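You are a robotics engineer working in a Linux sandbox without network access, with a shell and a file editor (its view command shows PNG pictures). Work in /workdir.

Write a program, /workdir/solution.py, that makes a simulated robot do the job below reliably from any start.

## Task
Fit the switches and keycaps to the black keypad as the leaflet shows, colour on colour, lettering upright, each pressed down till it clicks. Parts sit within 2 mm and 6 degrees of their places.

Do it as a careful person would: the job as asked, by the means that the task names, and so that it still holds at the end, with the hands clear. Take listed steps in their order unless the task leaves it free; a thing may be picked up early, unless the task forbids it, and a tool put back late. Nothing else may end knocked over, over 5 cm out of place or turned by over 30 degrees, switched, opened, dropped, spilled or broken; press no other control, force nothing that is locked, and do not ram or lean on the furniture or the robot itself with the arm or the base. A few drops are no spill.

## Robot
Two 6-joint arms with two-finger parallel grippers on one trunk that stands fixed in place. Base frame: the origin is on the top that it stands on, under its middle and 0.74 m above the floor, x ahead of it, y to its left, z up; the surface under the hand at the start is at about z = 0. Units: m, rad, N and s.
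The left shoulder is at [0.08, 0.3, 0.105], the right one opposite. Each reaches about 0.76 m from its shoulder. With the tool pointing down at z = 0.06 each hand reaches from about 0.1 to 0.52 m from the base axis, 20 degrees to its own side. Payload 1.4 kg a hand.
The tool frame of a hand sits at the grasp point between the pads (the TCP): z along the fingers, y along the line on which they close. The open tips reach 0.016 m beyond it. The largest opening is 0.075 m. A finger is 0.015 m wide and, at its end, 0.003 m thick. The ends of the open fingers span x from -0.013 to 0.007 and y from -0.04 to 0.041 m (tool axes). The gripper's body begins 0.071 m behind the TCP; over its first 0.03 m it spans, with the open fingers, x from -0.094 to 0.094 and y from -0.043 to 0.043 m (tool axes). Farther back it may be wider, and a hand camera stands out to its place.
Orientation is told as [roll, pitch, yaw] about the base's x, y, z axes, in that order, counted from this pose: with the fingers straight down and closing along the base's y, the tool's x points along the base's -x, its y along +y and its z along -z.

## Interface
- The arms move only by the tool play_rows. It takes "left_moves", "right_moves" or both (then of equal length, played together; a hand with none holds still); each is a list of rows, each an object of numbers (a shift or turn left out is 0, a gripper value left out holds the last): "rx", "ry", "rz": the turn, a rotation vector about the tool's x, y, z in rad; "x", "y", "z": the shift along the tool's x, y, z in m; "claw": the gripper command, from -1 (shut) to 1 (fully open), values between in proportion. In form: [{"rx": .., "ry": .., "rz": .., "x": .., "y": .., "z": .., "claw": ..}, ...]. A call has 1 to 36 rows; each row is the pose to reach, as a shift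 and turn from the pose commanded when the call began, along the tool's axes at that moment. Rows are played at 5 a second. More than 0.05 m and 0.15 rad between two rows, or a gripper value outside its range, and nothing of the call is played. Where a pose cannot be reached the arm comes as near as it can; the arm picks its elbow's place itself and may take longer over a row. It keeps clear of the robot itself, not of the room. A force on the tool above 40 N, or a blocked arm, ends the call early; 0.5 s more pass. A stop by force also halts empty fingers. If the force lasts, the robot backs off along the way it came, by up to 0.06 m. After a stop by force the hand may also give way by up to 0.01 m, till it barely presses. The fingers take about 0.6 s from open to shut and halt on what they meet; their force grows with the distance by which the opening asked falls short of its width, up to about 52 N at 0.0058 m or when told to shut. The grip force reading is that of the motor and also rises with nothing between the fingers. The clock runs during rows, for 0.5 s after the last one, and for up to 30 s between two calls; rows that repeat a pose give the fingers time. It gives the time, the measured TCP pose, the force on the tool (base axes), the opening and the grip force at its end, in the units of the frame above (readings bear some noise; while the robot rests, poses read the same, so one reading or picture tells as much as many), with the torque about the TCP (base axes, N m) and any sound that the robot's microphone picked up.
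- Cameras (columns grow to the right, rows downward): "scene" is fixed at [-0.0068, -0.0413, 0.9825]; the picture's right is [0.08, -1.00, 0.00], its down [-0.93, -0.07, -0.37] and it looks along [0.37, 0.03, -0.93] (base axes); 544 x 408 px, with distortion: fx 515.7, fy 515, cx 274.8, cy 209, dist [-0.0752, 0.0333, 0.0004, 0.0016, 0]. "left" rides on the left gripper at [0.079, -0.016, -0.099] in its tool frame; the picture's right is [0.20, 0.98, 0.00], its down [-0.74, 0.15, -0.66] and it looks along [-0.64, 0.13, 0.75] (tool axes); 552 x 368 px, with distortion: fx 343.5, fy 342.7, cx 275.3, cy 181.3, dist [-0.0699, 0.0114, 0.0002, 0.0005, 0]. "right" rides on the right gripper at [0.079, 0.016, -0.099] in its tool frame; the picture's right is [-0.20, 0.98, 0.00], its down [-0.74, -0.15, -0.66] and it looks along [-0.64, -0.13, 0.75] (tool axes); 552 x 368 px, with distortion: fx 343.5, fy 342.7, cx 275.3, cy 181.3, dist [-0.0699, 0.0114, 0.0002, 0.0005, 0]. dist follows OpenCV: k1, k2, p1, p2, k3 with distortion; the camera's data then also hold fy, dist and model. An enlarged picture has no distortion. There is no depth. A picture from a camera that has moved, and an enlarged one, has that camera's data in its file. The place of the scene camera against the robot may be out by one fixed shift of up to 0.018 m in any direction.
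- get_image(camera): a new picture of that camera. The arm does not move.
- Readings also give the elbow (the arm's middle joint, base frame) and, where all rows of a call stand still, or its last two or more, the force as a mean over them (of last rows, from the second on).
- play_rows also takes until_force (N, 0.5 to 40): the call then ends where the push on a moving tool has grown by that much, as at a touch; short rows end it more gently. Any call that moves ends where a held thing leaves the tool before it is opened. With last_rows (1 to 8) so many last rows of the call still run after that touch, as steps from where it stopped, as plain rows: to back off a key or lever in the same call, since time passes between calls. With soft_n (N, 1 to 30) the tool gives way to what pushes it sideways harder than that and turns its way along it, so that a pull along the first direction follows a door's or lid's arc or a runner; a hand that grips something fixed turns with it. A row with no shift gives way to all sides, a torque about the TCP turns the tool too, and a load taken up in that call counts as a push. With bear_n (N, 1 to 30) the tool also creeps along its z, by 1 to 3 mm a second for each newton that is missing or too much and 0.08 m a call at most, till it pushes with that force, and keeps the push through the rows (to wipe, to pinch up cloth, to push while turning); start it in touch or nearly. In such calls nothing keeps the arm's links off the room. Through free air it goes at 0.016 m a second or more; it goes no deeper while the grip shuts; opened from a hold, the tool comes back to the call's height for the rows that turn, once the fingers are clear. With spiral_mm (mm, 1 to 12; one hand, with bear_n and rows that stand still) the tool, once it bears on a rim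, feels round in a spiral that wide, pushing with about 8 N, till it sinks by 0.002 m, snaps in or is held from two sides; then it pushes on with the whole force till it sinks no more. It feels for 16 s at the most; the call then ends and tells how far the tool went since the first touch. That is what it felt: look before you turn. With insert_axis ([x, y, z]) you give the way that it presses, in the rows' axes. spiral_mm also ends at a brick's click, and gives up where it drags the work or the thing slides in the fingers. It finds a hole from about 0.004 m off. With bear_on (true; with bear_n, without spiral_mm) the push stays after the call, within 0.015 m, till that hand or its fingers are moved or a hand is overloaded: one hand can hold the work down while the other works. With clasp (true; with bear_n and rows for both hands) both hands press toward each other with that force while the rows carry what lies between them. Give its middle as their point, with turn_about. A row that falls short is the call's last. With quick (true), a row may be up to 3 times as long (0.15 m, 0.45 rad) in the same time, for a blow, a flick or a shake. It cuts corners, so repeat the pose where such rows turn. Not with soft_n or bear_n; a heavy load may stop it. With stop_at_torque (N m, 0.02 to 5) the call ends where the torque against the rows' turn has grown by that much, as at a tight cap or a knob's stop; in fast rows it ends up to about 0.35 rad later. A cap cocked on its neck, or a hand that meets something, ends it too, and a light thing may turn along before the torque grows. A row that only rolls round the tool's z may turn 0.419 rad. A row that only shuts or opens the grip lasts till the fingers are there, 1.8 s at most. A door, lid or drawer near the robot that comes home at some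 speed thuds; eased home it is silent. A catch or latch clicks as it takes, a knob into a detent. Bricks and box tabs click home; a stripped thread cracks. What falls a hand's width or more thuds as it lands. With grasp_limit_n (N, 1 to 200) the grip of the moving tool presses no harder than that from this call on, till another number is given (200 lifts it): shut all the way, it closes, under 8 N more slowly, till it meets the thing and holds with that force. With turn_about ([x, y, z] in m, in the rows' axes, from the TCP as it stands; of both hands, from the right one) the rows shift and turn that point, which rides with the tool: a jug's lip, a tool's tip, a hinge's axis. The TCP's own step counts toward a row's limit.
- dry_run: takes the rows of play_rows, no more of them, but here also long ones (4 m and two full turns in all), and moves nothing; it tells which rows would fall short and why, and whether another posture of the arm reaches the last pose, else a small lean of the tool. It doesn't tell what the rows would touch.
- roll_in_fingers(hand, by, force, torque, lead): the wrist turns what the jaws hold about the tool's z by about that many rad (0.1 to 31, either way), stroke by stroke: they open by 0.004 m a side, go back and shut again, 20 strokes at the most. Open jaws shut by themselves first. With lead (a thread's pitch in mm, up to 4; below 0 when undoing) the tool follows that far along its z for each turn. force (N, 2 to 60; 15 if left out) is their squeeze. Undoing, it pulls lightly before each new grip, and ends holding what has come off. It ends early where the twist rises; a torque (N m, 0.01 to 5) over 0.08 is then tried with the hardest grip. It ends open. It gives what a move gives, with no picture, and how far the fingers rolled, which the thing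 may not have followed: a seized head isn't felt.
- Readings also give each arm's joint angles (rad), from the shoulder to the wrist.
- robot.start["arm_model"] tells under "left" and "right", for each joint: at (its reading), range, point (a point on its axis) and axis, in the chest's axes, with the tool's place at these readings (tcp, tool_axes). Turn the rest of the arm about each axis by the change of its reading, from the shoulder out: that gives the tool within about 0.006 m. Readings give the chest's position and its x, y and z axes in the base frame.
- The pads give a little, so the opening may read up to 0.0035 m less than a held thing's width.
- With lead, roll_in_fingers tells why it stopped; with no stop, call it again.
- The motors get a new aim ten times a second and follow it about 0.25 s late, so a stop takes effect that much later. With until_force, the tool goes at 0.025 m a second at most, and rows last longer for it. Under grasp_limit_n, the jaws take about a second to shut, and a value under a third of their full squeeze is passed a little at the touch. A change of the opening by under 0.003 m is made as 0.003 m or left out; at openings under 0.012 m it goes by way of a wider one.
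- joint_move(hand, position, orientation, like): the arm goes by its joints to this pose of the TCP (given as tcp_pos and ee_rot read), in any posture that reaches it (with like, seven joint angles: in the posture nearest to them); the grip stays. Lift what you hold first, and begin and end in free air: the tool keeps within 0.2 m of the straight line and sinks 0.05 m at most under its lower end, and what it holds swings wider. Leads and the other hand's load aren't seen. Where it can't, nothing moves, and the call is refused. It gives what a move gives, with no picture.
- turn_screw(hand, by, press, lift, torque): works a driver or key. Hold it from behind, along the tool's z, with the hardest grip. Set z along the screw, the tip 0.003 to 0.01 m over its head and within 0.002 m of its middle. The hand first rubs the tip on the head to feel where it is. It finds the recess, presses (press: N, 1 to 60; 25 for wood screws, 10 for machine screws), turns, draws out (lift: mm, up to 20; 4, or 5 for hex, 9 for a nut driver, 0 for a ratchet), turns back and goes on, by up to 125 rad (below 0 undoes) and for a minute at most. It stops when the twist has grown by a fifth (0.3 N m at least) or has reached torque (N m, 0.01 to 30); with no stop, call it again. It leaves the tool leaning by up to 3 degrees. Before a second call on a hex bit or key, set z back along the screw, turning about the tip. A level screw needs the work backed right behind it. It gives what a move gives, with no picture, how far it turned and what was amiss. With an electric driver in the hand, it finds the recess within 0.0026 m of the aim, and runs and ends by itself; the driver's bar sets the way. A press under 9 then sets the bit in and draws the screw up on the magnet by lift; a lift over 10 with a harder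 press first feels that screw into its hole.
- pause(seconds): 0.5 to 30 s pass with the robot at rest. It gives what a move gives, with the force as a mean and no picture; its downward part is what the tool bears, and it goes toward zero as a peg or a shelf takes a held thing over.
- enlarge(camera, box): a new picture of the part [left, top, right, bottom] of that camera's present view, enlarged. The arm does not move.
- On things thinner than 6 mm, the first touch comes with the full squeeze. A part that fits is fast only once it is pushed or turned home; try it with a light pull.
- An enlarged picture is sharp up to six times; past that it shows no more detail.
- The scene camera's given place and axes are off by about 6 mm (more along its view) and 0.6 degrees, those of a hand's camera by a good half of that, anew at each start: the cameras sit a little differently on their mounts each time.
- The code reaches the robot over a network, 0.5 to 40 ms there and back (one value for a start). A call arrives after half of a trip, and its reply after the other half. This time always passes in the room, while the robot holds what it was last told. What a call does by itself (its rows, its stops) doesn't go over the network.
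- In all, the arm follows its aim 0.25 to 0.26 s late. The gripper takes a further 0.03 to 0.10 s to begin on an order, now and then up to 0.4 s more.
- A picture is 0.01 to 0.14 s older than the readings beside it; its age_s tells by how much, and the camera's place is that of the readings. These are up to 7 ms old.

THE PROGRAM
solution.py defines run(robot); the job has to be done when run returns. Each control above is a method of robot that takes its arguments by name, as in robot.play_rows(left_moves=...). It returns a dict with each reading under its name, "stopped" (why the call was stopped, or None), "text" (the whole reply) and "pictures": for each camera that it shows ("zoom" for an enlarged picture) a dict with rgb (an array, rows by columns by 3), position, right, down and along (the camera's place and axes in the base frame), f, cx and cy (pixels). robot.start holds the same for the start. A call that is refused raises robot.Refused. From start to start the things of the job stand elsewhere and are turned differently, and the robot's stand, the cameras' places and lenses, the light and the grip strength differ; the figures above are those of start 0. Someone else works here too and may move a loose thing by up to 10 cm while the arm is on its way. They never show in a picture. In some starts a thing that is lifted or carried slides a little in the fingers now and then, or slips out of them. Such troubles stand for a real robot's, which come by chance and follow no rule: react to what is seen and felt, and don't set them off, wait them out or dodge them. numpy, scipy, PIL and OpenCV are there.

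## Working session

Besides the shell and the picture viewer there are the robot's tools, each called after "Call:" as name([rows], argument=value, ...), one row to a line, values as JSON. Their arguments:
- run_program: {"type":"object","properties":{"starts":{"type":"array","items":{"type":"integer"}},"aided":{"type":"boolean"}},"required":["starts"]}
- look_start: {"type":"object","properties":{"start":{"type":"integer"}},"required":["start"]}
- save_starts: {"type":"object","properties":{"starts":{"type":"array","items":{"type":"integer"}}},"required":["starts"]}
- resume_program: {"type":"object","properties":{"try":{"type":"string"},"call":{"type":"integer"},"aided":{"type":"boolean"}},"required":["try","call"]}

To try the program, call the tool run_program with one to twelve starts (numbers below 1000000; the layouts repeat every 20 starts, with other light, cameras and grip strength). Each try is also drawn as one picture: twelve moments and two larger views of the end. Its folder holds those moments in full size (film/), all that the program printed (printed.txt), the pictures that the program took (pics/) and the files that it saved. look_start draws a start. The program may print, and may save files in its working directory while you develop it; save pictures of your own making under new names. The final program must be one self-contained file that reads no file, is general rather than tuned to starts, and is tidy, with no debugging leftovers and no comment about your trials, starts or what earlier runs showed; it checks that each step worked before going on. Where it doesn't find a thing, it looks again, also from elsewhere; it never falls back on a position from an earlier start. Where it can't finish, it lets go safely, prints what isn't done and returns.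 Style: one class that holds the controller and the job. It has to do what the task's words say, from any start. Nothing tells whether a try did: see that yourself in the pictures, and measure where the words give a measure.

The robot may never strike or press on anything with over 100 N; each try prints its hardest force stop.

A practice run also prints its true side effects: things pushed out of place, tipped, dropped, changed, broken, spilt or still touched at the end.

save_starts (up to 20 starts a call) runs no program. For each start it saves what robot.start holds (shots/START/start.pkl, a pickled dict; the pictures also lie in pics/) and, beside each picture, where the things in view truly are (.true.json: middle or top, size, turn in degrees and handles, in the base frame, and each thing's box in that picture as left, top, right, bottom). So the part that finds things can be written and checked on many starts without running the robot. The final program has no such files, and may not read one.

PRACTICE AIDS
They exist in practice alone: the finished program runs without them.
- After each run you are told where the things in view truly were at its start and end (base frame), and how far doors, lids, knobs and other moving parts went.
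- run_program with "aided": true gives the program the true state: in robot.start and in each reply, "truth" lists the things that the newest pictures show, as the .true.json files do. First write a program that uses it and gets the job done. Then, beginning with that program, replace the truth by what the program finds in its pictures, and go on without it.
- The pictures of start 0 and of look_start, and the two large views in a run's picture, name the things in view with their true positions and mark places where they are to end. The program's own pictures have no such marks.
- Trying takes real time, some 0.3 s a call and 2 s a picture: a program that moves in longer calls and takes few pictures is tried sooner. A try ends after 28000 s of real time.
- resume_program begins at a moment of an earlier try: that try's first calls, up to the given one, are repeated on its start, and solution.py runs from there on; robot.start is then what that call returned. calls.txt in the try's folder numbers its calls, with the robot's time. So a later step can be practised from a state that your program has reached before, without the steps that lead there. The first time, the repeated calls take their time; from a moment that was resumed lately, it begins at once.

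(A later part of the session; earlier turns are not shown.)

```bash
cd /workdir && ls && wc -l core.py && cat tr.sh && cat tail.py full.py stress.py
```

```text
b1.py
b2.py
b3.py
bun.py
c1.py
c10.py
c2.py
c3.py
c4.py
c5.py
c6.py
c7.py
c8.py
c9.py
core.py
core_v1.py
core_v2.py
core_v3.py
core_v4.py
core_v5.py
core_v6.py
d2.py
dims.py
dryall.pkl
e1.py
e10.py
e11.py
e12.py
e13.py
e14.py
e2.py
e3.py
e4.py
e5.py
e6.py
e7.py
e8.py
ed1.py
ed2.py
ed3.py
ed4.py
ed5.py
edit.py
fing.py
full.py
grid.py
hue.py
kc2.py
kcal.py
kp.py
kviews.pkl
ld.py
lib0.py
mont.py
pics
reach.py
rect.py
runs
shots
solution.py
start0
stress.py
t1.py
t10.py
t2.py
t3.py
t4.py
t5.py
t6.py
t7.py
t8.py
t9.py
tail.py
tm.npy
tmpl.py
tr.sh
v
vis0.py
1369 core.py
#!/bin/bash
# troubles of runs: tr.sh 026 [starts]
r=$1; shift; for d in $(if [ $# -gt 0 ]; then for s in "$@"; do echo runs/${r}_start$s; done; else ls -d runs/${r}_start*; fi); do echo "== $d"
grep -nE '^trouble|DROP|rough_grips|LEFT IN|follow_keypad|heard: (pop|thud)|Traceback|Error' $d/trace.txt | sed 's/: stopped in row [0-9]* ([a-z]* hand)//; s/; the commanded.*//' | cut -c1-120 | awk '{k=$0; sub(/^[0-9]+:/,"",k); if(k!=p) {if(c>1)print "   x" c; print; c=0}; c++; p=k} END{if(c>1)print "   x" c}' | head -${N:-14}; done


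# ================= dev only =================
import pickle, time, os, traceback
np.set_printoptions(precision=2, suppress=True, linewidth=170)
LOG, FITS = [], []
def overlay(picture, shape, pose, hiding=None):
    im = np.clip(picture.rgb[..., ::-1], 0, 255).astype(np.uint8).copy()
    pts = contour(picture, shape, pose, picture.hand if hiding is None else hiding)[0]
    for u in project(picture, pose, pts): cv2.circle(im, tuple(int(v) for v in u * 16), 10, (255, 0, 255), -1, shift=4)
    return im
def ypr(T): return np.r_[T[:3, 3] * 1e3, tilt(T), np.degrees(np.arctan2(T[1, 0], T[0, 0])) if tilt(T) < 8 else np.degrees(np.arctan2(T[1, 2], T[0, 2]))]
def mmdeg(e): return np.r_[e[:3] * 1e3, np.degrees(e[3:])]
_fit = fit
def fit(picture, shape, pose, colour=None, *a, **k):
    k.update(zip(('search', 'hiding'), a))
    r = _fit(picture, shape, pose, colour, **k)
    FITS.append((picture.n, shape, pose, colour, k, r)); return r
PICS, SNAPS = {}, {}
class Dev(KeypadJob):
    def call(self, control, **a):
        r = super().call(control, **a)
        LOG.append(dict(name=control, args=a, reply={k: v for k, v in r.items() if k != 'pictures'}, cmd=[None if x.command is None else x.command.copy() for x in self.arms]))
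        extra = [l for l in r['text'].split('\n') if l and not l.startswith(('time_s', 'left_', 'right_', 'chest', 'left joints', 'right joints')) and control != 'enlarge']
        if extra or r.get('stopped'): print('  #%d' % len(LOG), control, r.get('stopped'), extra)
        return r
    def picture(self, arm, point=None, width=None):
        p = super().picture(arm, point, width); p.n = len(LOG); p.side = arm.side; p.q = self.joints(arm)
        PICS[p.n] = Record(**{**vars(p), 'rgb': cv2.imencode('.png', np.clip(p.rgb, 0, 255).astype(np.uint8))[1], 'value': None}); return p
    def attempt(self, step, *a):
        SNAPS[len(LOG)] = pickle.dumps({**self.state(), 'views': []}); print(now(self), '--', step.__name__, *[getattr(x, 'name', x) for x in a])
        if time.process_time() > 1500 or len(LOG) > 1700: raise KeyError('dev limit')
        return super().attempt(step, *a)
    def dump(self):
        pickle.dump(dict(log=LOG, fits=FITS, pics=PICS, state=self.state(), snaps=SNAPS), open('log.pkl', 'wb'))
    def state(self): return {k: v for k, v in vars(self).items() if k not in ('robot', 'readings')}
    def report(self):
        for a in self.arms:
            e = np.array([mmdeg(offset(self.hand(a, q) @ s, self.keypad)) for b, q, s in self.views if b is a])
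            print(a.side, 'views', len(e), 'rms', np.sqrt((e ** 2).mean(0)), 'off', np.degrees(a.offsets), 'tips', mmdeg(offset(inv(TIPS) @ a.tips, np.eye(4))), 'slack', a.slack * 1e3, 'sag', a.sag * 1e3)
        print('keypad', ypr(self.keypad), list(self.sockets))
        print('nests', [apply(inv(self.keypad), n[:3, 3]).round(4).tolist() for n in self.nests])
        for p in self.parts: print(p.name, None if p.pose is None else ypr(p.pose), p.lettered)
def resume(robot, d, n=None):
    D = pickle.load(open('/workdir/runs/%s/log.pkl' % d, 'rb'))
    job = Dev.__new__(Dev); vars(job).update(D['state'] if n is None else pickle.loads(D['snaps'][n]))
    job.robot, job.readings, job.tools = robot, {}, {}; job.call('pause', seconds=0.5); return job
def now(job): return '%4.0fs #%-3d' % (job.readings.get('time_s', 0), len(LOG))
def trace(name, after):
    plain = getattr(KeypadJob, name)
    def wrapped(self, *a, **k):
        n = len(LOG); r = plain(self, *a, **k); print(now(self), name, after(self, r, len(LOG) - n, *a)); return r
    setattr(Dev, name, wrapped)
def held(H):
    G = inv(H); return 'at %s lean %.0f side %.1f' % ((H[:3, 3] * 1e3).round(1), np.degrees(np.arctan2(H[0, 2], -H[2, 2])), np.degrees(np.arcsin(H[1, 2])))
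def truth(job, part):
    t = [t for t in LOG[-1]['reply'].get('truth', []) if t['name'] == part.name.replace('switch', 'key switch').replace('cap', 'keycap')]
    return 'TRUE %s yaw %s tilt %s' % (t[0]['centre'], t[0]['yaw'], t[0]['tilt']) if t else ''
trace('align', lambda s, r, n, arm, hand, tol: '%d tries, left %s' % (n, mmdeg(offset(hand, s.hand(arm))).round(1)))
trace('note', lambda s, r, n, p, pic, pose: '%s %s gap %.1f %s score %.2f %s' % (p.name, ypr(p.pose).round(1), (p.seen - p.pose)[2, 3] * 1e3, 'F' * p.lettered, max(f[5].score for f in FITS[-9:] if f[0] == pic.n), truth(s, p)))
trace('check_seat', lambda s, r, n, arm, part, *a: '%s seated %s clicked %s height %.2f' % (part.name, part.seated, part.clicked, r[1] * 1e3))
trace('stand_off', lambda s, r, n, arm: '%s' % (((arm.part.seen - s.goals(arm.part, FITS[-1][5].pose)[0])[:3, 3] * 1e3).round(1)))
trace('withdraw', lambda s, r, n, arm: 'calls %d %s' % (n, 'kept' if arm.part else 'LEFT IN'))
trace('rough_grips', lambda s, r, n, part: '%.1f' % r[1].min())
trace('push_home', lambda s, r, n, part: r)
trace('follow_keypad', lambda s, r, n: ypr(s.keypad))
trace('line_up', lambda s, r, n, arm, i: 'calls %d' % n)
trace('measure_held', lambda s, r, n, arm: '%s open %.1f score %.2f fits %d %s' % (held(arm.held), s.opening(arm) * 1e3, max(f[5].score for f in FITS[-20:] if f[0] == len(LOG)), sum(f[0] == len(LOG) for f in FITS[-20:]), truth(s, arm.part)))
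trace('measure_keypad', lambda s, r, n, arm, place: '%s score %.2f' % (mmdeg(offset(r, s.keypad)).round(1), FITS[-1][5].score))
trace('choose_grip', lambda s, r, n, part, plan, *a: '%s %s hand tilt %.0f yaw %.0f' % (r[0].side, held(inv(r[1]) @ part.seen), np.degrees(np.arcsin(-r[1][2, 0])), np.degrees(np.arctan2(-r[1][1, 0], -r[1][0, 0]))))
def press(self, arm, height):
    plain, H = self.play, self.hand(arm); H[2, 3] = height
    def play(a, c):
        r = plain(a, c); print('   push', mmdeg(offset(self.hand(arm), H)).round(1), self.readings[arm.side + '_ft_force'], 'open %.1f' % (self.opening(arm) * 1e3)); return r
    self.play = play
    try: return KeypadJob.press(self, arm, height)
    finally: del self.play
Dev.press = press
def run(robot, cls=None):
    import sys
    out, sys.stdout = sys.stdout, open('trace.txt', 'w', buffering=1)
    job = (cls or Dev)(robot); t = time.time()
    try: job.run()
    except Exception as e: traceback.print_exc(file=sys.stdout); print('CRASH', repr(e), file=out)
    finally:
        job.dump(); sys.stdout = out
        print('real %.0f cpu %.0f' % (time.time() - t, time.process_time()), now(job), 'not done', sum(not p.seated for p in job.parts))
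class Stress(Dev):
    """Practice only: lets the part go in mid-carry now and then."""
    def call(self, control, **a):
        arm = next((x for x in self.arms if x.part and x.side + '_moves' in a), None)
        rows = a[arm.side + '_moves'] if arm else []
        if not hasattr(self, 'rng'): self.rng, self.drops = np.random.default_rng(int(1e6 * abs(self.arms[0].tool[:3, 3].sum() + self.arms[1].tool[2, 3])) + SEED), {}
        if len(rows) > 9 and self.drops.get(arm.part.name, 0) < 1 and sum(self.drops.values()) < 6:
            far = norm([rows[-1][k] for k in 'xyz']) > 0.012
            if far and self.rng.random() < (0.1 if arm.part.kind == 'switch' else 0.3):
                k = self.rng.integers(2, len(rows) - 5); self.drops[arm.part.name] = 1
                rows = [dict(r, claw=-0.3) if i >= k else r for i, r in enumerate(rows[:k + 3])]
                super().call(control, **{arm.side + '_moves': rows}); arm.command = self.joints(arm)
                print(now(self), 'DROP', arm.part.name, 'from', (self.hand(arm)[:3, 3] - self.keypad[:3, 3]).round(3), truth(self, arm.part))
                raise RuntimeError('let go on purpose')
        return super().call(control, **a)
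SEED = 1
_run = run
def run(robot): _run(robot, Stress)
```

```bash
cd /workdir && sed -n 1,520p core.py
```

```text
"""Fits the key switches and keycaps to the sampler keypad.

Everything is measured with the hand cameras, by fitting the contours of small solid models to
enlarged pictures. The fingers show where each camera sits, and views of the keypad give the
errors of the joint readings. A part that cannot go to its socket in one grip is put down in a
better pose and gripped anew. It is then lined up over its socket, pressed till it clicks and
checked in a picture.

Lengths are in metres, except in the outlines of shapes, which are in millimetres. The hand
frame has the tool's axes and lies midway between the ends of the fingertips.
"""
from itertools import permutations
from types import SimpleNamespace as Record

import cv2
import numpy as np
from numpy.linalg import inv, norm
from scipy.ndimage import gaussian_filter1d, map_coordinates, maximum_filter1d
from scipy.optimize import least_squares
from scipy.spatial import ConvexHull
from scipy.spatial.transform import Rotation

MM = 0.001
X, Y, Z = np.eye(3)
DOWN = np.diag([-1.0, 1.0, -1.0, 1.0])


# ---------------------------------------------------------------- poses

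def frame(position=(0, 0, 0), turn=(0, 0, 0)):
    """Pose from a position and a rotation vector; both may be stacks."""
    position, turn = np.broadcast_arrays(np.asarray(position, float), np.asarray(turn, float))
    angle = norm(turn, axis=-1)[..., None, None] / np.pi
    skew = np.cross(np.eye(3), turn[..., None, :])
    pose = np.zeros(position.shape[:-1] + (4, 4))
    pose[..., :3, :3] = np.eye(3) + np.sinc(angle) * skew + np.sinc(angle / 2) ** 2 / 2 * skew @ skew
    pose[..., :3, 3], pose[..., 3, 3] = position, 1
    return pose


def turned(axis, degrees):
    return frame(turn=np.multiply.outer(np.radians(degrees), axis))


def raised(pose, height):
    return frame(np.multiply.outer(height, Z)) @ pose


def product(*stacks):
    """All products of one pose from each stack."""
    result = np.eye(4)[None]
    for stack in stacks:
        result = (result[:, None] @ np.reshape(stack, (1, -1, 4, 4))).reshape(-1, 4, 4)
    return result


def apply(pose, points):
    return np.asarray(points) @ pose[:3, :3].T + pose[:3, 3]


def offset(pose, origin):
    """Shift and turn from origin to pose, as six numbers."""
    turn = pose[..., :3, :3] @ np.swapaxes(origin[..., :3, :3], -1, -2)
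    turn = Rotation.from_matrix(turn.reshape(-1, 3, 3)).as_rotvec().reshape(turn.shape[:-1])
    return np.concatenate([pose[..., :3, 3] - origin[..., :3, 3], turn], axis=-1)


def nudged(pose, step):
    return frame(pose[:3, 3] + step[:3], step[3:]) @ frame(-pose[:3, 3]) @ pose


def tilt(pose):
    """Degrees between the pose's z and the vertical."""
    return np.degrees(np.arccos(np.clip(pose[..., 2, 2], -1, 1)))


# ---------------------------------------------------------------- shapes: lists of convex solids

COLOURED, DARK, LIGHT, HIDING = 1, 2, 3, 4


def solid(tone, *rings):
    points = np.vstack(rings) * MM
    hull = ConvexHull(points)
    faces = hull.equations
    edges = [(*np.delete(hull.simplices[f], k), f, g) for f in range(len(faces))
             for k, g in enumerate(hull.neighbors[f]) if g > f and faces[f, :3] @ faces[g, :3] < 0.99999]
    sharp = [tone == COLOURED and faces[f, :3] @ faces[g, :3] < 0.6 for _, _, f, g in edges]
    return Record(tone=tone, points=points, faces=faces, edges=np.array(edges), sharp=np.array(sharp),
                  planes=np.unique(faces.round(7), axis=0))


def box(tone, xs, ys, zs):
    return solid(tone, [(x, y, z) for x in xs for y in ys for z in zs])


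def square(width, z, radius=0.0):
    """Corner points of a level square with rounded corners."""
    arc = np.exp(1j * np.linspace(0, np.pi / 2, 4 if radius else 1))
    points = np.outer(1j ** np.arange(4), (width / 2 - radius) * (1 + 1j) + radius * arc).ravel()
    return np.c_[points.real, points.imag, np.full(len(points), z)]


def circle(radius, z, x=0.0):
    points = x + radius * np.exp(2j * np.pi * np.arange(16) / 16)
    return np.c_[points.real, points.imag, np.full(16, z)]


def strokes(tone, z, *rectangles):
    """Print on a level face, as rectangles (x0, x1, y0, y1)."""
    return [box(tone, r[:2], r[2:], (z, z + 0.02)) for r in rectangles]


def moved(shape, pose, tone=None):
    back = inv(pose)
    return [Record(tone=tone or s.tone, points=apply(pose, s.points), faces=s.faces @ back,
                   edges=s.edges, sharp=s.sharp, planes=s.planes @ back) for s in shape]


def corners(shape):
    return np.vstack([s.points for s in shape])


def wire(shape, spacing):
    """Points along all edges of a shape."""
    points = np.vstack([np.linspace(a, b, int(norm(b - a) / spacing) + 2)
                        for s in shape for a, b in s.points[s.edges[:, :2]]])
    return points[np.unique(np.round(points / (0.6 * spacing)), axis=0, return_index=True)[1]]


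def fingers(opening):
    return [s for side in (1, -1) for s in moved(FINGER, np.diag([1, side, 1, 1]) @ frame(Y * opening / 2))]


# The parts in the leaflet's order, with their hues in degrees.
HUES = {'red': 2, 'yellow': 46, 'green': 134, 'blue': 218, 'orange': 23}

# A switch has its origin under its flange, a cap in the middle of its lower rim.
SWITCH = [solid(DARK, circle(1.2, -8.39), circle(1.83, -7.54), circle(1.83, -5.49)),
          solid(DARK, square(12.06, -5.49), square(13.67, -4.26), square(13.67, 0)),
          solid(COLOURED, square(15.68, 0), square(15.68, 1.1)),
          solid(COLOURED, square(14.1, 1.1, 0.83), square(13.51, 6.31, 0.83)),
          solid(COLOURED, square(5.85, 6.31), square(5.85, 9.39)),
          box(COLOURED, (-1.96, 1.96), (-0.55, 0.55), (9.39, 13.47)),
          box(COLOURED, (-0.55, 0.55), (-1.96, 1.96), (9.39, 13.47))]
CAP = [solid(COLOURED, square(18.36, 0, 0.86), square(16.75, 8.31), square(15.76, 11.56, 2.05))]
LETTER_Z = 12.29
LETTER = strokes(DARK, LETTER_Z, (-4.38, -3.16, -2.91, 2.9), (-3.16, -0.1, 1.96, 2.9), (-3.16, -0.19, -0.8, 0.15))

# The keypad has its origin in the middle of its plate, with x along the sockets toward the knob.
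SOCKETS = np.array([-52.0, -32.0, -12.0, 8.0, 28.0])
STRIPE_Y = -17.02
CASE_HEIGHT = 20.2 * MM
KEYPAD = [box(DARK, (-72, 72), (-32, 32), (-20, 0)), solid(DARK, circle(9, 0, 56), circle(9, 12, 56))]
STRIPES = strokes(LIGHT, 0, *[(x - 6.1, x + 6.3, STRIPE_Y - 1.6, STRIPE_Y + 1.6) for x in SOCKETS])
HOLES = strokes(DARK, 0, *[(x - 7, x + 7, -7, 7) for x in SOCKETS])
PRINT = STRIPES + strokes(
    LIGHT, 0,
    *[stroke for x in SOCKETS - 4.41 for stroke in
      ((x, x + 1.42, -26.9, -21.03), (x + 1.42, x + 4.2, -22.07, -21.03), (x + 1.42, x + 4.1, -24.78, -23.73))],
    *[(x - 0.4, x + 0.4, 19.9, 24.25) for x in (-56.3, -53.3, -40.7, -30, -13.5, -10.9, -3.9, -1.1, 15.7, 19.8, 23.2)],
    (-12.5, -9.2, 23.42, 24.25), (20.2, 22.2, 19.9, 20.72), (23.6, 26, 23.45, 24.25), (23.6, 26, 19.9, 20.72))
# The room that the leaflet takes up as it leans back behind the keypad.
LEAFLET = [box(DARK, (-225, 225), (180 + 0.57 * z, 400), (-26, z - 16)) for z in range(0, 280, 10)]
NEST = [solid(DARK, square(22, 0, 2), square(22, 9, 2))]
# The room that the robot's trunk and the foot of an arm take up.
TRUNK = [solid(DARK, circle(65, 0), circle(65, 1000))]
FOOT = [solid(DARK, circle(95, 0), circle(95, 190))]

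# One finger (y outward from its pad), the rest of the gripper, and the camera in its own frame.
KNUCKLE = [(4.85, 7.73, -27.2), (4.88, 0.64, -24), (-24.9, 0.4, -19.6), (-26, 8, -24)]
ROOT = [(4.89, 15.4, -45.75), (4.44, 1.73, -42.7), (-41.9, 1.8, -40.1), (-39.6, 14.4, -39)]
FINGER = [solid(DARK, [(4.48, 0, -0.37), (-6.27, 0, -0.17), (5.38, 1.97, -0.51), (4.7, 3.1, -0.6),
                       (-4.5, 2.9, -1), (4.76, 0, -12.7)], KNUCKLE),
          solid(DARK, KNUCKLE, ROOT),
          solid(HIDING, ROOT, [(x, y, -66) for x in (-92, 6) for y in (2, 28)])]
BODY = [box(HIDING, (-95, 6), (-43, 43), (-100, -70)), box(HIDING, (-76, -12), (-32, 32), (-210, -100))]
CAMERA = [box(HIDING, (-14, 14), (-14, 14), (-22, 6))]
FINGER_WIRE = np.vstack([wire(FINGER[:1], 3.5 * MM), wire(FINGER[1:], 10 * MM)])
BODY_WIRE = np.vstack([wire(BODY[:1], 25 * MM), corners(BODY[1:])])
TIPS = frame((0.001, 0, 0.016))


def grips(centre):
    """Hand poses in a part's frame, leaning about the line of closing, and what each costs."""
    depths = np.array([2, 0, -2, -3.5]) * MM
    poses = product(frame(Z * centre), turned(Z, [0, 90, 180, 270]), turned(Y, np.arange(-180, 180, 5)),
                    DOWN, frame(np.outer(depths, Z)))
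    return Record(poses=poses, costs=np.resize([0, 0.3, 0.6, 2.5], len(poses)))


# rests: tilts at which a part lies still; perches: tilts at which it may be let go for a new grip,
# each with the rest that it settles in; seat: height of its origin over the plate when home;
# travel: how far it goes in from where it first meets its socket.
KINDS = {
    'switch': Record(shape=SWITCH, grips=grips(0.3 * MM), width=15.6 * MM, seat=0.0, travel=5.5 * MM,
                     match=0.65, rests=(102, 77, 30, 0, 137, 180), perches={30: 30, 102: 102, 114: 102}),
    'cap': Record(shape=CAP, grips=grips(6 * MM), width=18.2 * MM, seat=6.8 * MM, travel=3.2 * MM,
                  match=0.8, rests=(0, 98, 110, 180), perches={0: 0, 25: 0, 37: 0, 96: 96, 112: 96})}


# ---------------------------------------------------------------- pictures

def camera_pose(data):
    return frame(data['position'], Rotation.from_matrix(np.c_[data['right'], data['down'], data['along']]).as_rotvec())


def project(picture, pose, points):
    local = apply(inv(picture.pose) @ pose, points)
    return local[..., :2] / np.maximum(local[..., 2:], MM) * picture.f + picture.centre


def rays(picture, pixels):
    """Lines of sight in the base frame, scaled to unit depth."""
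    flat = (np.asarray(pixels) - picture.centre) / picture.f
    return np.concatenate([flat, np.ones_like(flat[..., :1])], axis=-1) @ picture.pose[:3, :3].T


def sample(image, pixels):
    return map_coordinates(image, [pixels[..., 1], pixels[..., 0]], order=1, mode='nearest')


def chroma(picture, colour):
    """How much of the colour each pixel holds; greys give zero."""
    axis = cv2.cvtColor(np.float32([[[HUES[colour], 1, 1]]]), cv2.COLOR_HSV2RGB)[0, 0]
    axis -= axis.mean()
    return picture.rgb @ (axis / norm(axis))


def paint(picture, shape, pose, step=1):
    """The shape's tones as the picture would show them, at every step-th pixel."""
    canvas = np.zeros(picture.value[::step, ::step].shape, np.uint8)
    eye = apply(inv(pose), picture.pose[:3, 3])
    for body in sorted(shape, key=lambda s: -abs(s.points[:, 2].mean() - eye[2])):
        pixels = np.clip(project(picture, pose, body.points) / step, -9999, 9999)
        cv2.fillConvexPoly(canvas, cv2.convexHull((pixels * 16).astype(np.int32)), body.tone, shift=4)
    return canvas


def colour_mask(picture, colour):
    hue, saturation, value = np.moveaxis(cv2.cvtColor(picture.rgb, cv2.COLOR_RGB2HSV), -1, 0)
    gaps = {name: abs((hue - centre + 180) % 360 - 180) for name, centre in HUES.items()}
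    nearest = gaps[colour] <= np.minimum(np.min(list(gaps.values()), axis=0), 28)
    return nearest & (saturation > 0.33) & (saturation * value > 20)


def blobs(picture, mask, height, known=()):
    """Patches of the mask, each with its place and size at that height; known things hardly count."""
    hidden = np.pad(paint(picture, picture.hand, np.eye(4))[1:-1, 1:-1], 1, constant_values=1)
    hidden = cv2.dilate(hidden, np.ones((5, 5), np.uint8)) > 0
    margin = int(picture.f * 3 * MM / (picture.pose[2, 3] - height)) + 1
    weights = np.where(cv2.dilate(paint(picture, known, np.eye(4)), np.ones((margin, margin), np.uint8)), 0.05, 1)
    count, labels = cv2.connectedComponents(mask.astype(np.uint8))
    sizes = np.bincount(labels.ravel(), weights.ravel(), count)
    found = []
    for label in np.flatnonzero(sizes[1:] >= 10) + 1:
        patch = labels == label
        pixel = weights[patch] @ np.argwhere(patch)[:, ::-1] / sizes[label]
        ray = rays(picture, pixel)
        depth = (height - picture.pose[2, 3]) / min(ray[2], -0.01)
        found.append(Record(place=picture.pose[:3, 3] + depth * ray, pixel=pixel, cut=hidden[patch].any(),
                            area=sizes[label] * (depth / picture.f / MM) ** 2 / norm(ray), mask=patch))
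    return found


def first_hit(shape, eye, directions):
    """Index of the solid that each line of sight meets first, or -1."""
    nearest, index = np.full(len(directions), np.inf), np.full(len(directions), -1)
    for k, body in enumerate(shape):
        slope = body.planes[:, :3] @ directions.T
        reach = -(body.planes @ np.r_[eye, 1])[:, None] / np.where(slope == 0, 1e-12, slope)
        enter, leave = np.where(slope < 0, reach, 0).max(0), np.where(slope < 0, np.inf, reach).min(0)
        hit = (enter < leave) & (enter < nearest)
        nearest[hit], index[hit] = enter[hit], k
    return index


def contour(picture, shape, pose, hiding):
    """Points on the shape's visible borders, their normals in the picture and the tones either side."""
    eye = apply(inv(pose), picture.pose[:3, 3])
    points, normals, owners = [], [], []
    for k, body in enumerate(shape):
        facing = (body.faces @ np.r_[eye, 1] > 0)[body.edges[:, 2:]]
        ends = body.points[body.edges[(facing.sum(1) == 1) | facing.all(1) & body.sharp, :2]]
        pixels = project(picture, pose, ends)
        for (a, b), (p, q) in zip(ends, pixels):
            count = min(int(norm(q - p) / 3), 150)
            normal = (q - p)[::-1] * (1, -1) / (norm(q - p) + 1e-9)
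            points.append(a + np.outer(np.arange(count) + 0.5, b - a) / max(count, 1))
            normals += [normal * np.sign(normal @ (p - pixels.mean((0, 1))))] * count
            owners += [k] * count
    points, normals = np.vstack(points), np.reshape(normals, (-1, 2))
    pixels = project(picture, pose, points)
    scene = shape + moved(hiding, inv(pose))
    probes = pixels + np.multiply.outer([-0.1, 0.1, -1.2, 2], normals)
    hits = first_hit(scene, eye, rays(picture, probes.reshape(-1, 2)) @ pose[:3, :3]).reshape(4, -1)
    inner, outer, deep, far = np.array([s.tone for s in scene] + [0])[hits]
    keep = (hits[0] == owners) & (inner == deep) & (outer == far) & (inner != HIDING)
    keep &= (inner == COLOURED) | (outer != HIDING) & (outer != inner)
    keep &= ((pixels > 4) & (pixels < np.array(picture.value.shape[::-1]) - 5)).all(1)
    return points[keep], normals[keep], inner[keep], outer[keep]


def fit(picture, shape, pose, colour=None, search=0.0, hiding=None, firmness=15.0, reach=1.6 * MM):
    """Moves the shape till its borders lie on the picture's edges.

    It is first shifted across the view by up to `search`, then drawn to edges within `reach`.
    `firmness` holds its turn near the given one. The score is the share of its borders on an edge.
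    """
    hiding = picture.hand if hiding is None else hiding
    images = picture.value, chroma(picture, colour) if colour else picture.value
    camera, start = picture.pose, pose
    scale = picture.f / apply(inv(camera), pose[:3, 3])[2]
    for radius in [0] * (search > 0) + [r for r in (18, 12, 8) if r < reach * scale] + [5, 3, 2, 2]:
        points, normals, inner, outer = contour(picture, shape, pose, hiding)
        if len(points) < 25:
            return Record(pose=start, score=0.0, evidence=0.0)
        tinted, crease = (inner == COLOURED) != (outer == COLOURED), inner == outer
        sign = np.where((inner == COLOURED) | (inner == LIGHT), 1, -1)
        pixels = project(picture, pose, points)

        def brightness(at):
            return sign * np.where(tinted, sample(images[1], at), sample(images[0], at))

        if radius == 0:
            grid = np.linspace(-1, 1, 31) * search * scale
            shifts = np.stack(np.meshgrid(grid, grid), -1).reshape(-1, 1, 2)
            probe = normals * max(1.5, grid[1] - grid[0])
            contrast = np.tanh((brightness(pixels + shifts - probe) - brightness(pixels + shifts + probe)) / 25)
            shift = shifts[np.where(crease, abs(contrast), contrast).mean(1).argmax(), 0] / scale
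            pose = frame(camera[:3, :2] @ shift) @ pose
            continue
        steps = np.arange(-radius - 3, radius + 3.1, 0.5)
        line = pixels + np.multiply.outer(steps, normals)
        profile = sum(brightness(line + k * normals[:, ::-1] * (1, -1)) for k in (-1, 0, 1)) / 3
        slope = -2 * gaussian_filter1d(profile, 1.6, axis=0, order=1)
        slope = np.where(crease, abs(slope), slope)
        peak = (slope * np.exp(-0.5 * (steps[:, None] / (radius + 0.5)) ** 2))[5:-5].argmax(0) + 5
        before, top, after = (slope[peak + k, np.arange(len(peak))] for k in (-1, 0, 1))
        fine = np.clip((before - after) / np.minimum(before - 2 * top + after, -1e-6), -2, 2) / 4
        edges = pixels + (steps[peak] + fine)[:, None] * normals
        for _ in range(4):
            local = apply(inv(camera) @ pose, points)
            miss = ((edges - project(picture, pose, points)) * normals).sum(1)
            weight = (top > 2) / (1 + (miss / max(0.5, radius / 4)) ** 2) / radius
            pull = np.c_[normals, -(normals * local[:, :2]).sum(1) / local[:, 2]] * picture.f / local[:, 2:]
            pull = pull @ camera[:3, :3].T
            rows = np.c_[pull, np.cross(points @ pose[:3, :3].T, pull)]
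            prior = np.repeat([100.0, firmness], 3) ** 2
            pose = nudged(pose, np.linalg.solve(rows.T * weight @ rows + np.diag(prior),
                                                rows.T * weight @ miss + prior * offset(start, pose)))
    matched = (top > 2) & (abs(miss) < 1.2)
    return Record(pose=pose, score=matched.mean(), evidence=np.sum(matched - 0.4))


def grounded(kind, poses):
    """The poses raised or lowered till the part touches z = 0."""
    return raised(poses, -(poses[:, 2, :3] @ corners(KINDS[kind].shape).T).min(1) - poses[:, 2, 3])


def lying(kind, crooked):
    """Poses in which a part may lie: at rest on a flat top, or crooked in any way."""
    if crooked:
        return grounded(kind, product(turned(Z, np.arange(0, 360, 18)), turned(Y, np.arange(10, 180, 16)),
                                      turned(Z, [0, 22, 45, 68])))
    return grounded(kind, np.vstack([turned(Z, np.arange(0, 360 if rest % 180 else 90, 12)) @ turned(Y, rest)
                                     for rest in KINDS[kind].rests]))


def recognise(picture, blob, kind, colour, poses, hiding, step=4):
    """Finds which of these poses, shifted along the ground, best explains the coloured blob, and refines it."""
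    shape, eye = KINDS[kind].shape, picture.pose[:3, 3]
    outlines = cv2.findContours(blob.mask.astype(np.uint8), cv2.RETR_EXTERNAL, cv2.CHAIN_APPROX_NONE)[0]
    coloured = cv2.drawContours(np.zeros(blob.mask.shape, np.uint8), outlines, -1, 1, cv2.FILLED)[::step, ::step] > 0
    dark = ~coloured & (picture.value[::step, ::step] < max(0.45 * np.median(picture.value), 70))
    known = paint(picture, hiding, np.eye(4), step)
    shown, fresh = known != HIDING, coloured & (known == 0)
    gains = {COLOURED: shown * (1.2 * coloured + 0.8 * fresh - 1), DARK: shown * (1.3 * dark - 1)}

    def shifted(pose, pixel):
        ray = rays(picture, pixel)
        return frame(eye + ray * (pose[2, 3] - eye[2]) / ray[2] - pose[:3, 3]) @ pose

    def refined(pose):
        result = fit(picture, shape, pose, colour, hiding=hiding)
        drawn = paint(picture, shape, result.pose, step)
        agreed = shown & np.where(drawn == DARK, dark, coloured)
        overlap = min(np.sum(agreed & area) / max(np.sum(fresh | shown & area), 1) + allowance
                      for area, allowance in ((drawn > 0, 0), (drawn == COLOURED, 0.1)))
        weight = 2 if kind == 'cap' and read_letter(picture, result.pose, colour) is not None else 1
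        return Record(pose=result.pose, score=result.score * overlap, evidence=result.evidence * overlap * weight)

    guesses = []
    for pose in poses:
        drawn = paint(picture, shape, shifted(pose, blob.pixel), step)
        origin = tuple(int(k) for k in blob.pixel / step)
        match = sum(cv2.filter2D(gain, -1, 1.0 * (drawn == tone), anchor=origin, borderType=cv2.BORDER_CONSTANT)
                    for tone, gain in gains.items())
        guesses.append((match.max(), shifted(pose, blob.pixel + step * (np.array(cv2.minMaxLoc(match)[3]) - origin))))
    guesses.sort(key=lambda guess: -guess[0])
    results = sorted((refined(pose) for _, pose in guesses[:4 + len(poses) // 50]), key=lambda result: -result.evidence)
    if kind == 'cap':
        results += [refined(result.pose @ frame(LETTER_Z * MM * Z, np.pi * X)) for result in results[:2]]
    return max(results, key=lambda result: result.evidence)


def read_letter(picture, pose, colour):
    """The cap's pose turned so that its lettering is upright, or None if no F is to be seen."""
    if apply(inv(pose), picture.pose[:3, 3])[2] < 0.04:
        return None
    across, up = np.meshgrid(np.arange(-5, 0.5, 0.25), np.arange(-4, 3.5, 0.25))
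    points = np.c_[across.ravel(), up.ravel(), np.full(up.size, LETTER_Z + 0.01)] * MM
    ink = np.any([(points @ s.planes[:, :3].T + s.planes[:, 3] < 0).all(1) for s in LETTER], axis=0)
    shifts = np.array([(x, y, 0) for x in range(-3, 4) for y in range(-3, 4)])[:, None] * 0.3 * MM
    poses, image = pose @ turned(Z, [0, 90, 180, 270]), -chroma(picture, colour)
    matches = [np.corrcoef(ink, sample(image, project(picture, p, points + shifts)) + 1e-6 * ink)[0, 1:].max()
               for p in poses]
    second, best = np.sort(matches)[-2:]
    return poses[np.argmax(matches)] if best > 0.6 and best > second + 0.15 else None


def find_keypad(picture, height):
    """Pose of the keypad and the colours of its sockets, from the row of five stripes."""
    marks = [(colour, blob.place) for colour in HUES
             for blob in blobs(picture, colour_mask(picture, colour), height) if 6 < blob.area < 70]
    places, best = np.array([place for _, place in marks]), Record(score=0.0)
    span = (SOCKETS[-1] - SOCKETS[0]) * MM
    for first, last in permutations(places, 2):
        stretch = norm(last - first) / span
        gaps = norm(np.linspace(first, last, 5)[:, None] - places, axis=2)
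        colours = [marks[k][0] for k in gaps.argmin(1)]
        if abs(stretch - 1) > 0.2 or gaps.min(1).max() > 3.5 * MM or len(set(colours)) < 5:
            continue
        eye, heading = picture.pose[:3, 3], np.arctan2(*(last - first)[1::-1])
        row = frame(eye + ((first + last) / 2 - eye) / stretch, heading * Z)
        for pose in row @ turned(X, [-5, 0, 5]) @ frame(np.array([-SOCKETS[2], -STRIPE_Y, 0]) * MM):
            result = fit(picture, PRINT, fit(picture, STRIPES, pose, firmness=60).pose)
            if result.score > best.score:
                best, result.colours = result, colours
    return best


# ---------------------------------------------------------------- kinematics

JOINTS = [0, 1, 3, 4, 5, 6]                        # the third of the seven readings is fixed
STIFFNESS = np.array([100, 110, 95, 10, 10, 10])   # N m / rad
BACKLASH = np.array([3.3, 1.3, 0.7, 1.8, 2.4, 2.2]) * 0.001
RUN_UP = np.array([7, 10, 10, 13, 13, 13]) * 0.001   # the least move that surely gets a joint sliding


def forward(arm, joints):
    """Tool pose at these joint readings; they may be a stack."""
    turns = (joints - arm.home)[..., None] * arm.axes
    links = frame(arm.points, turns) @ frame(-arm.points)
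    pose = arm.tool
    for k in range(5, -1, -1):
        pose = links[..., k, :, :] @ pose
    return pose


def inverse(arm, tool):
    """Joint readings for a stack of tool poses, with the elbow up; NaN where out of reach."""
    base, normal, bend, roll = arm.points[0], arm.axes[1], arm.axes[4], arm.axes[5]
    ahead = np.cross(normal, Z)
    plane = ahead - 1j * Z
    wrist = arm.points[4] + bend * (bend @ (arm.points[5] - arm.points[4]))
    shoulder, elbow, forearm, centre = (np.vstack([arm.points[1:4], wrist]) - base) @ plane
    motion = tool @ inv(arm.tool)
    target = (motion @ np.r_[wrist, 1])[..., :3] - base
    swing = np.arctan2(target @ normal, target @ ahead)
    unswing = frame(turn=-np.multiply.outer(swing, Z))[..., :3, :3]
    rest, target = unswing @ motion[..., :3, :3], (unswing @ target[..., None])[..., 0]
    pitch = np.angle((np.cross(normal, rest @ roll) @ plane) / (np.cross(normal, roll) @ plane))
    span = target @ plane - (centre - forearm) * np.exp(1j * pitch) - shoulder
    upper, lower = elbow - shoulder, forearm - elbow
    cosine = (abs(span) ** 2 - abs(upper) ** 2 - abs(lower) ** 2) / (2 * abs(upper * lower))
    fold = np.arccos(np.clip(cosine, -1, 1)) - np.angle(lower / upper)
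    lift = np.angle(span / (upper + lower * np.exp(1j * fold)))
    rest = frame(turn=-np.multiply.outer(pitch, normal))[..., :3, :3] @ rest
    wag = np.arctan2(rest @ roll @ np.cross(bend, roll), rest @ roll @ roll)
    spin = np.arctan2(bend @ rest @ np.cross(bend, roll), bend @ rest @ bend)
    joints = arm.home + np.stack([swing * arm.axes[0, 2], lift, fold, pitch - lift - fold, wag, spin], axis=-1)
    return np.where(abs(cosine)[..., None] < 1, joints, np.nan)


def leeway(arm, joints):
    """Angle to the nearest joint limit; negative where there is no posture."""
    room = np.minimum(joints - arm.limits[:, 0], arm.limits[:, 1] - joints).min(-1)
    return np.nan_to_num(room, nan=-1.0)


# ---------------------------------------------------------------- the job

SQUEEZE = 28.0          # N
PUSHES = (6, 6, 12, 18, 24)   # N, one after the other
HOVER = 24 * MM         # from where a grip or a place is approached
PLAY = 4 * MM           # between an open finger and the part
THINNEST = 9 * MM       # fingers that shut farther hold no part
REGRIP = 4.0            # the cost of one more grip, against those of awkward ones
AREA = np.array([(0.02, -0.72), (0.64, 0.48)])   # corners of the area that the hands keep to


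class KeypadJob:
    """Controls the two arms and does the job."""

    def __init__(self, robot):
        self.robot = robot
        self.readings, self.tools = {}, {}
        self.take_readings(robot.start)
        self.arms = [self.describe_arm(side) for side in ('right', 'left')]
        self.parts = [Record(kind=kind, colour=colour, name=f'{colour} {kind}', pose=None, seen=None,
                             misses=0, lettered=False, clicked=False, seated=False)
                      for kind in KINDS for colour in HUES]
        self.keypad, self.sockets, self.keypad_misses = None, {}, 0
        self.site, self.board = None, 0.006      # where the keypad first stood, and the board's height
        self.nests, self.views = [], []
        self.current = None                      # the part that is being worked on
        self.aim, self.setbacks = None, []       # the posture last gone to, and those that led to trouble
        self.unsettled = True
```

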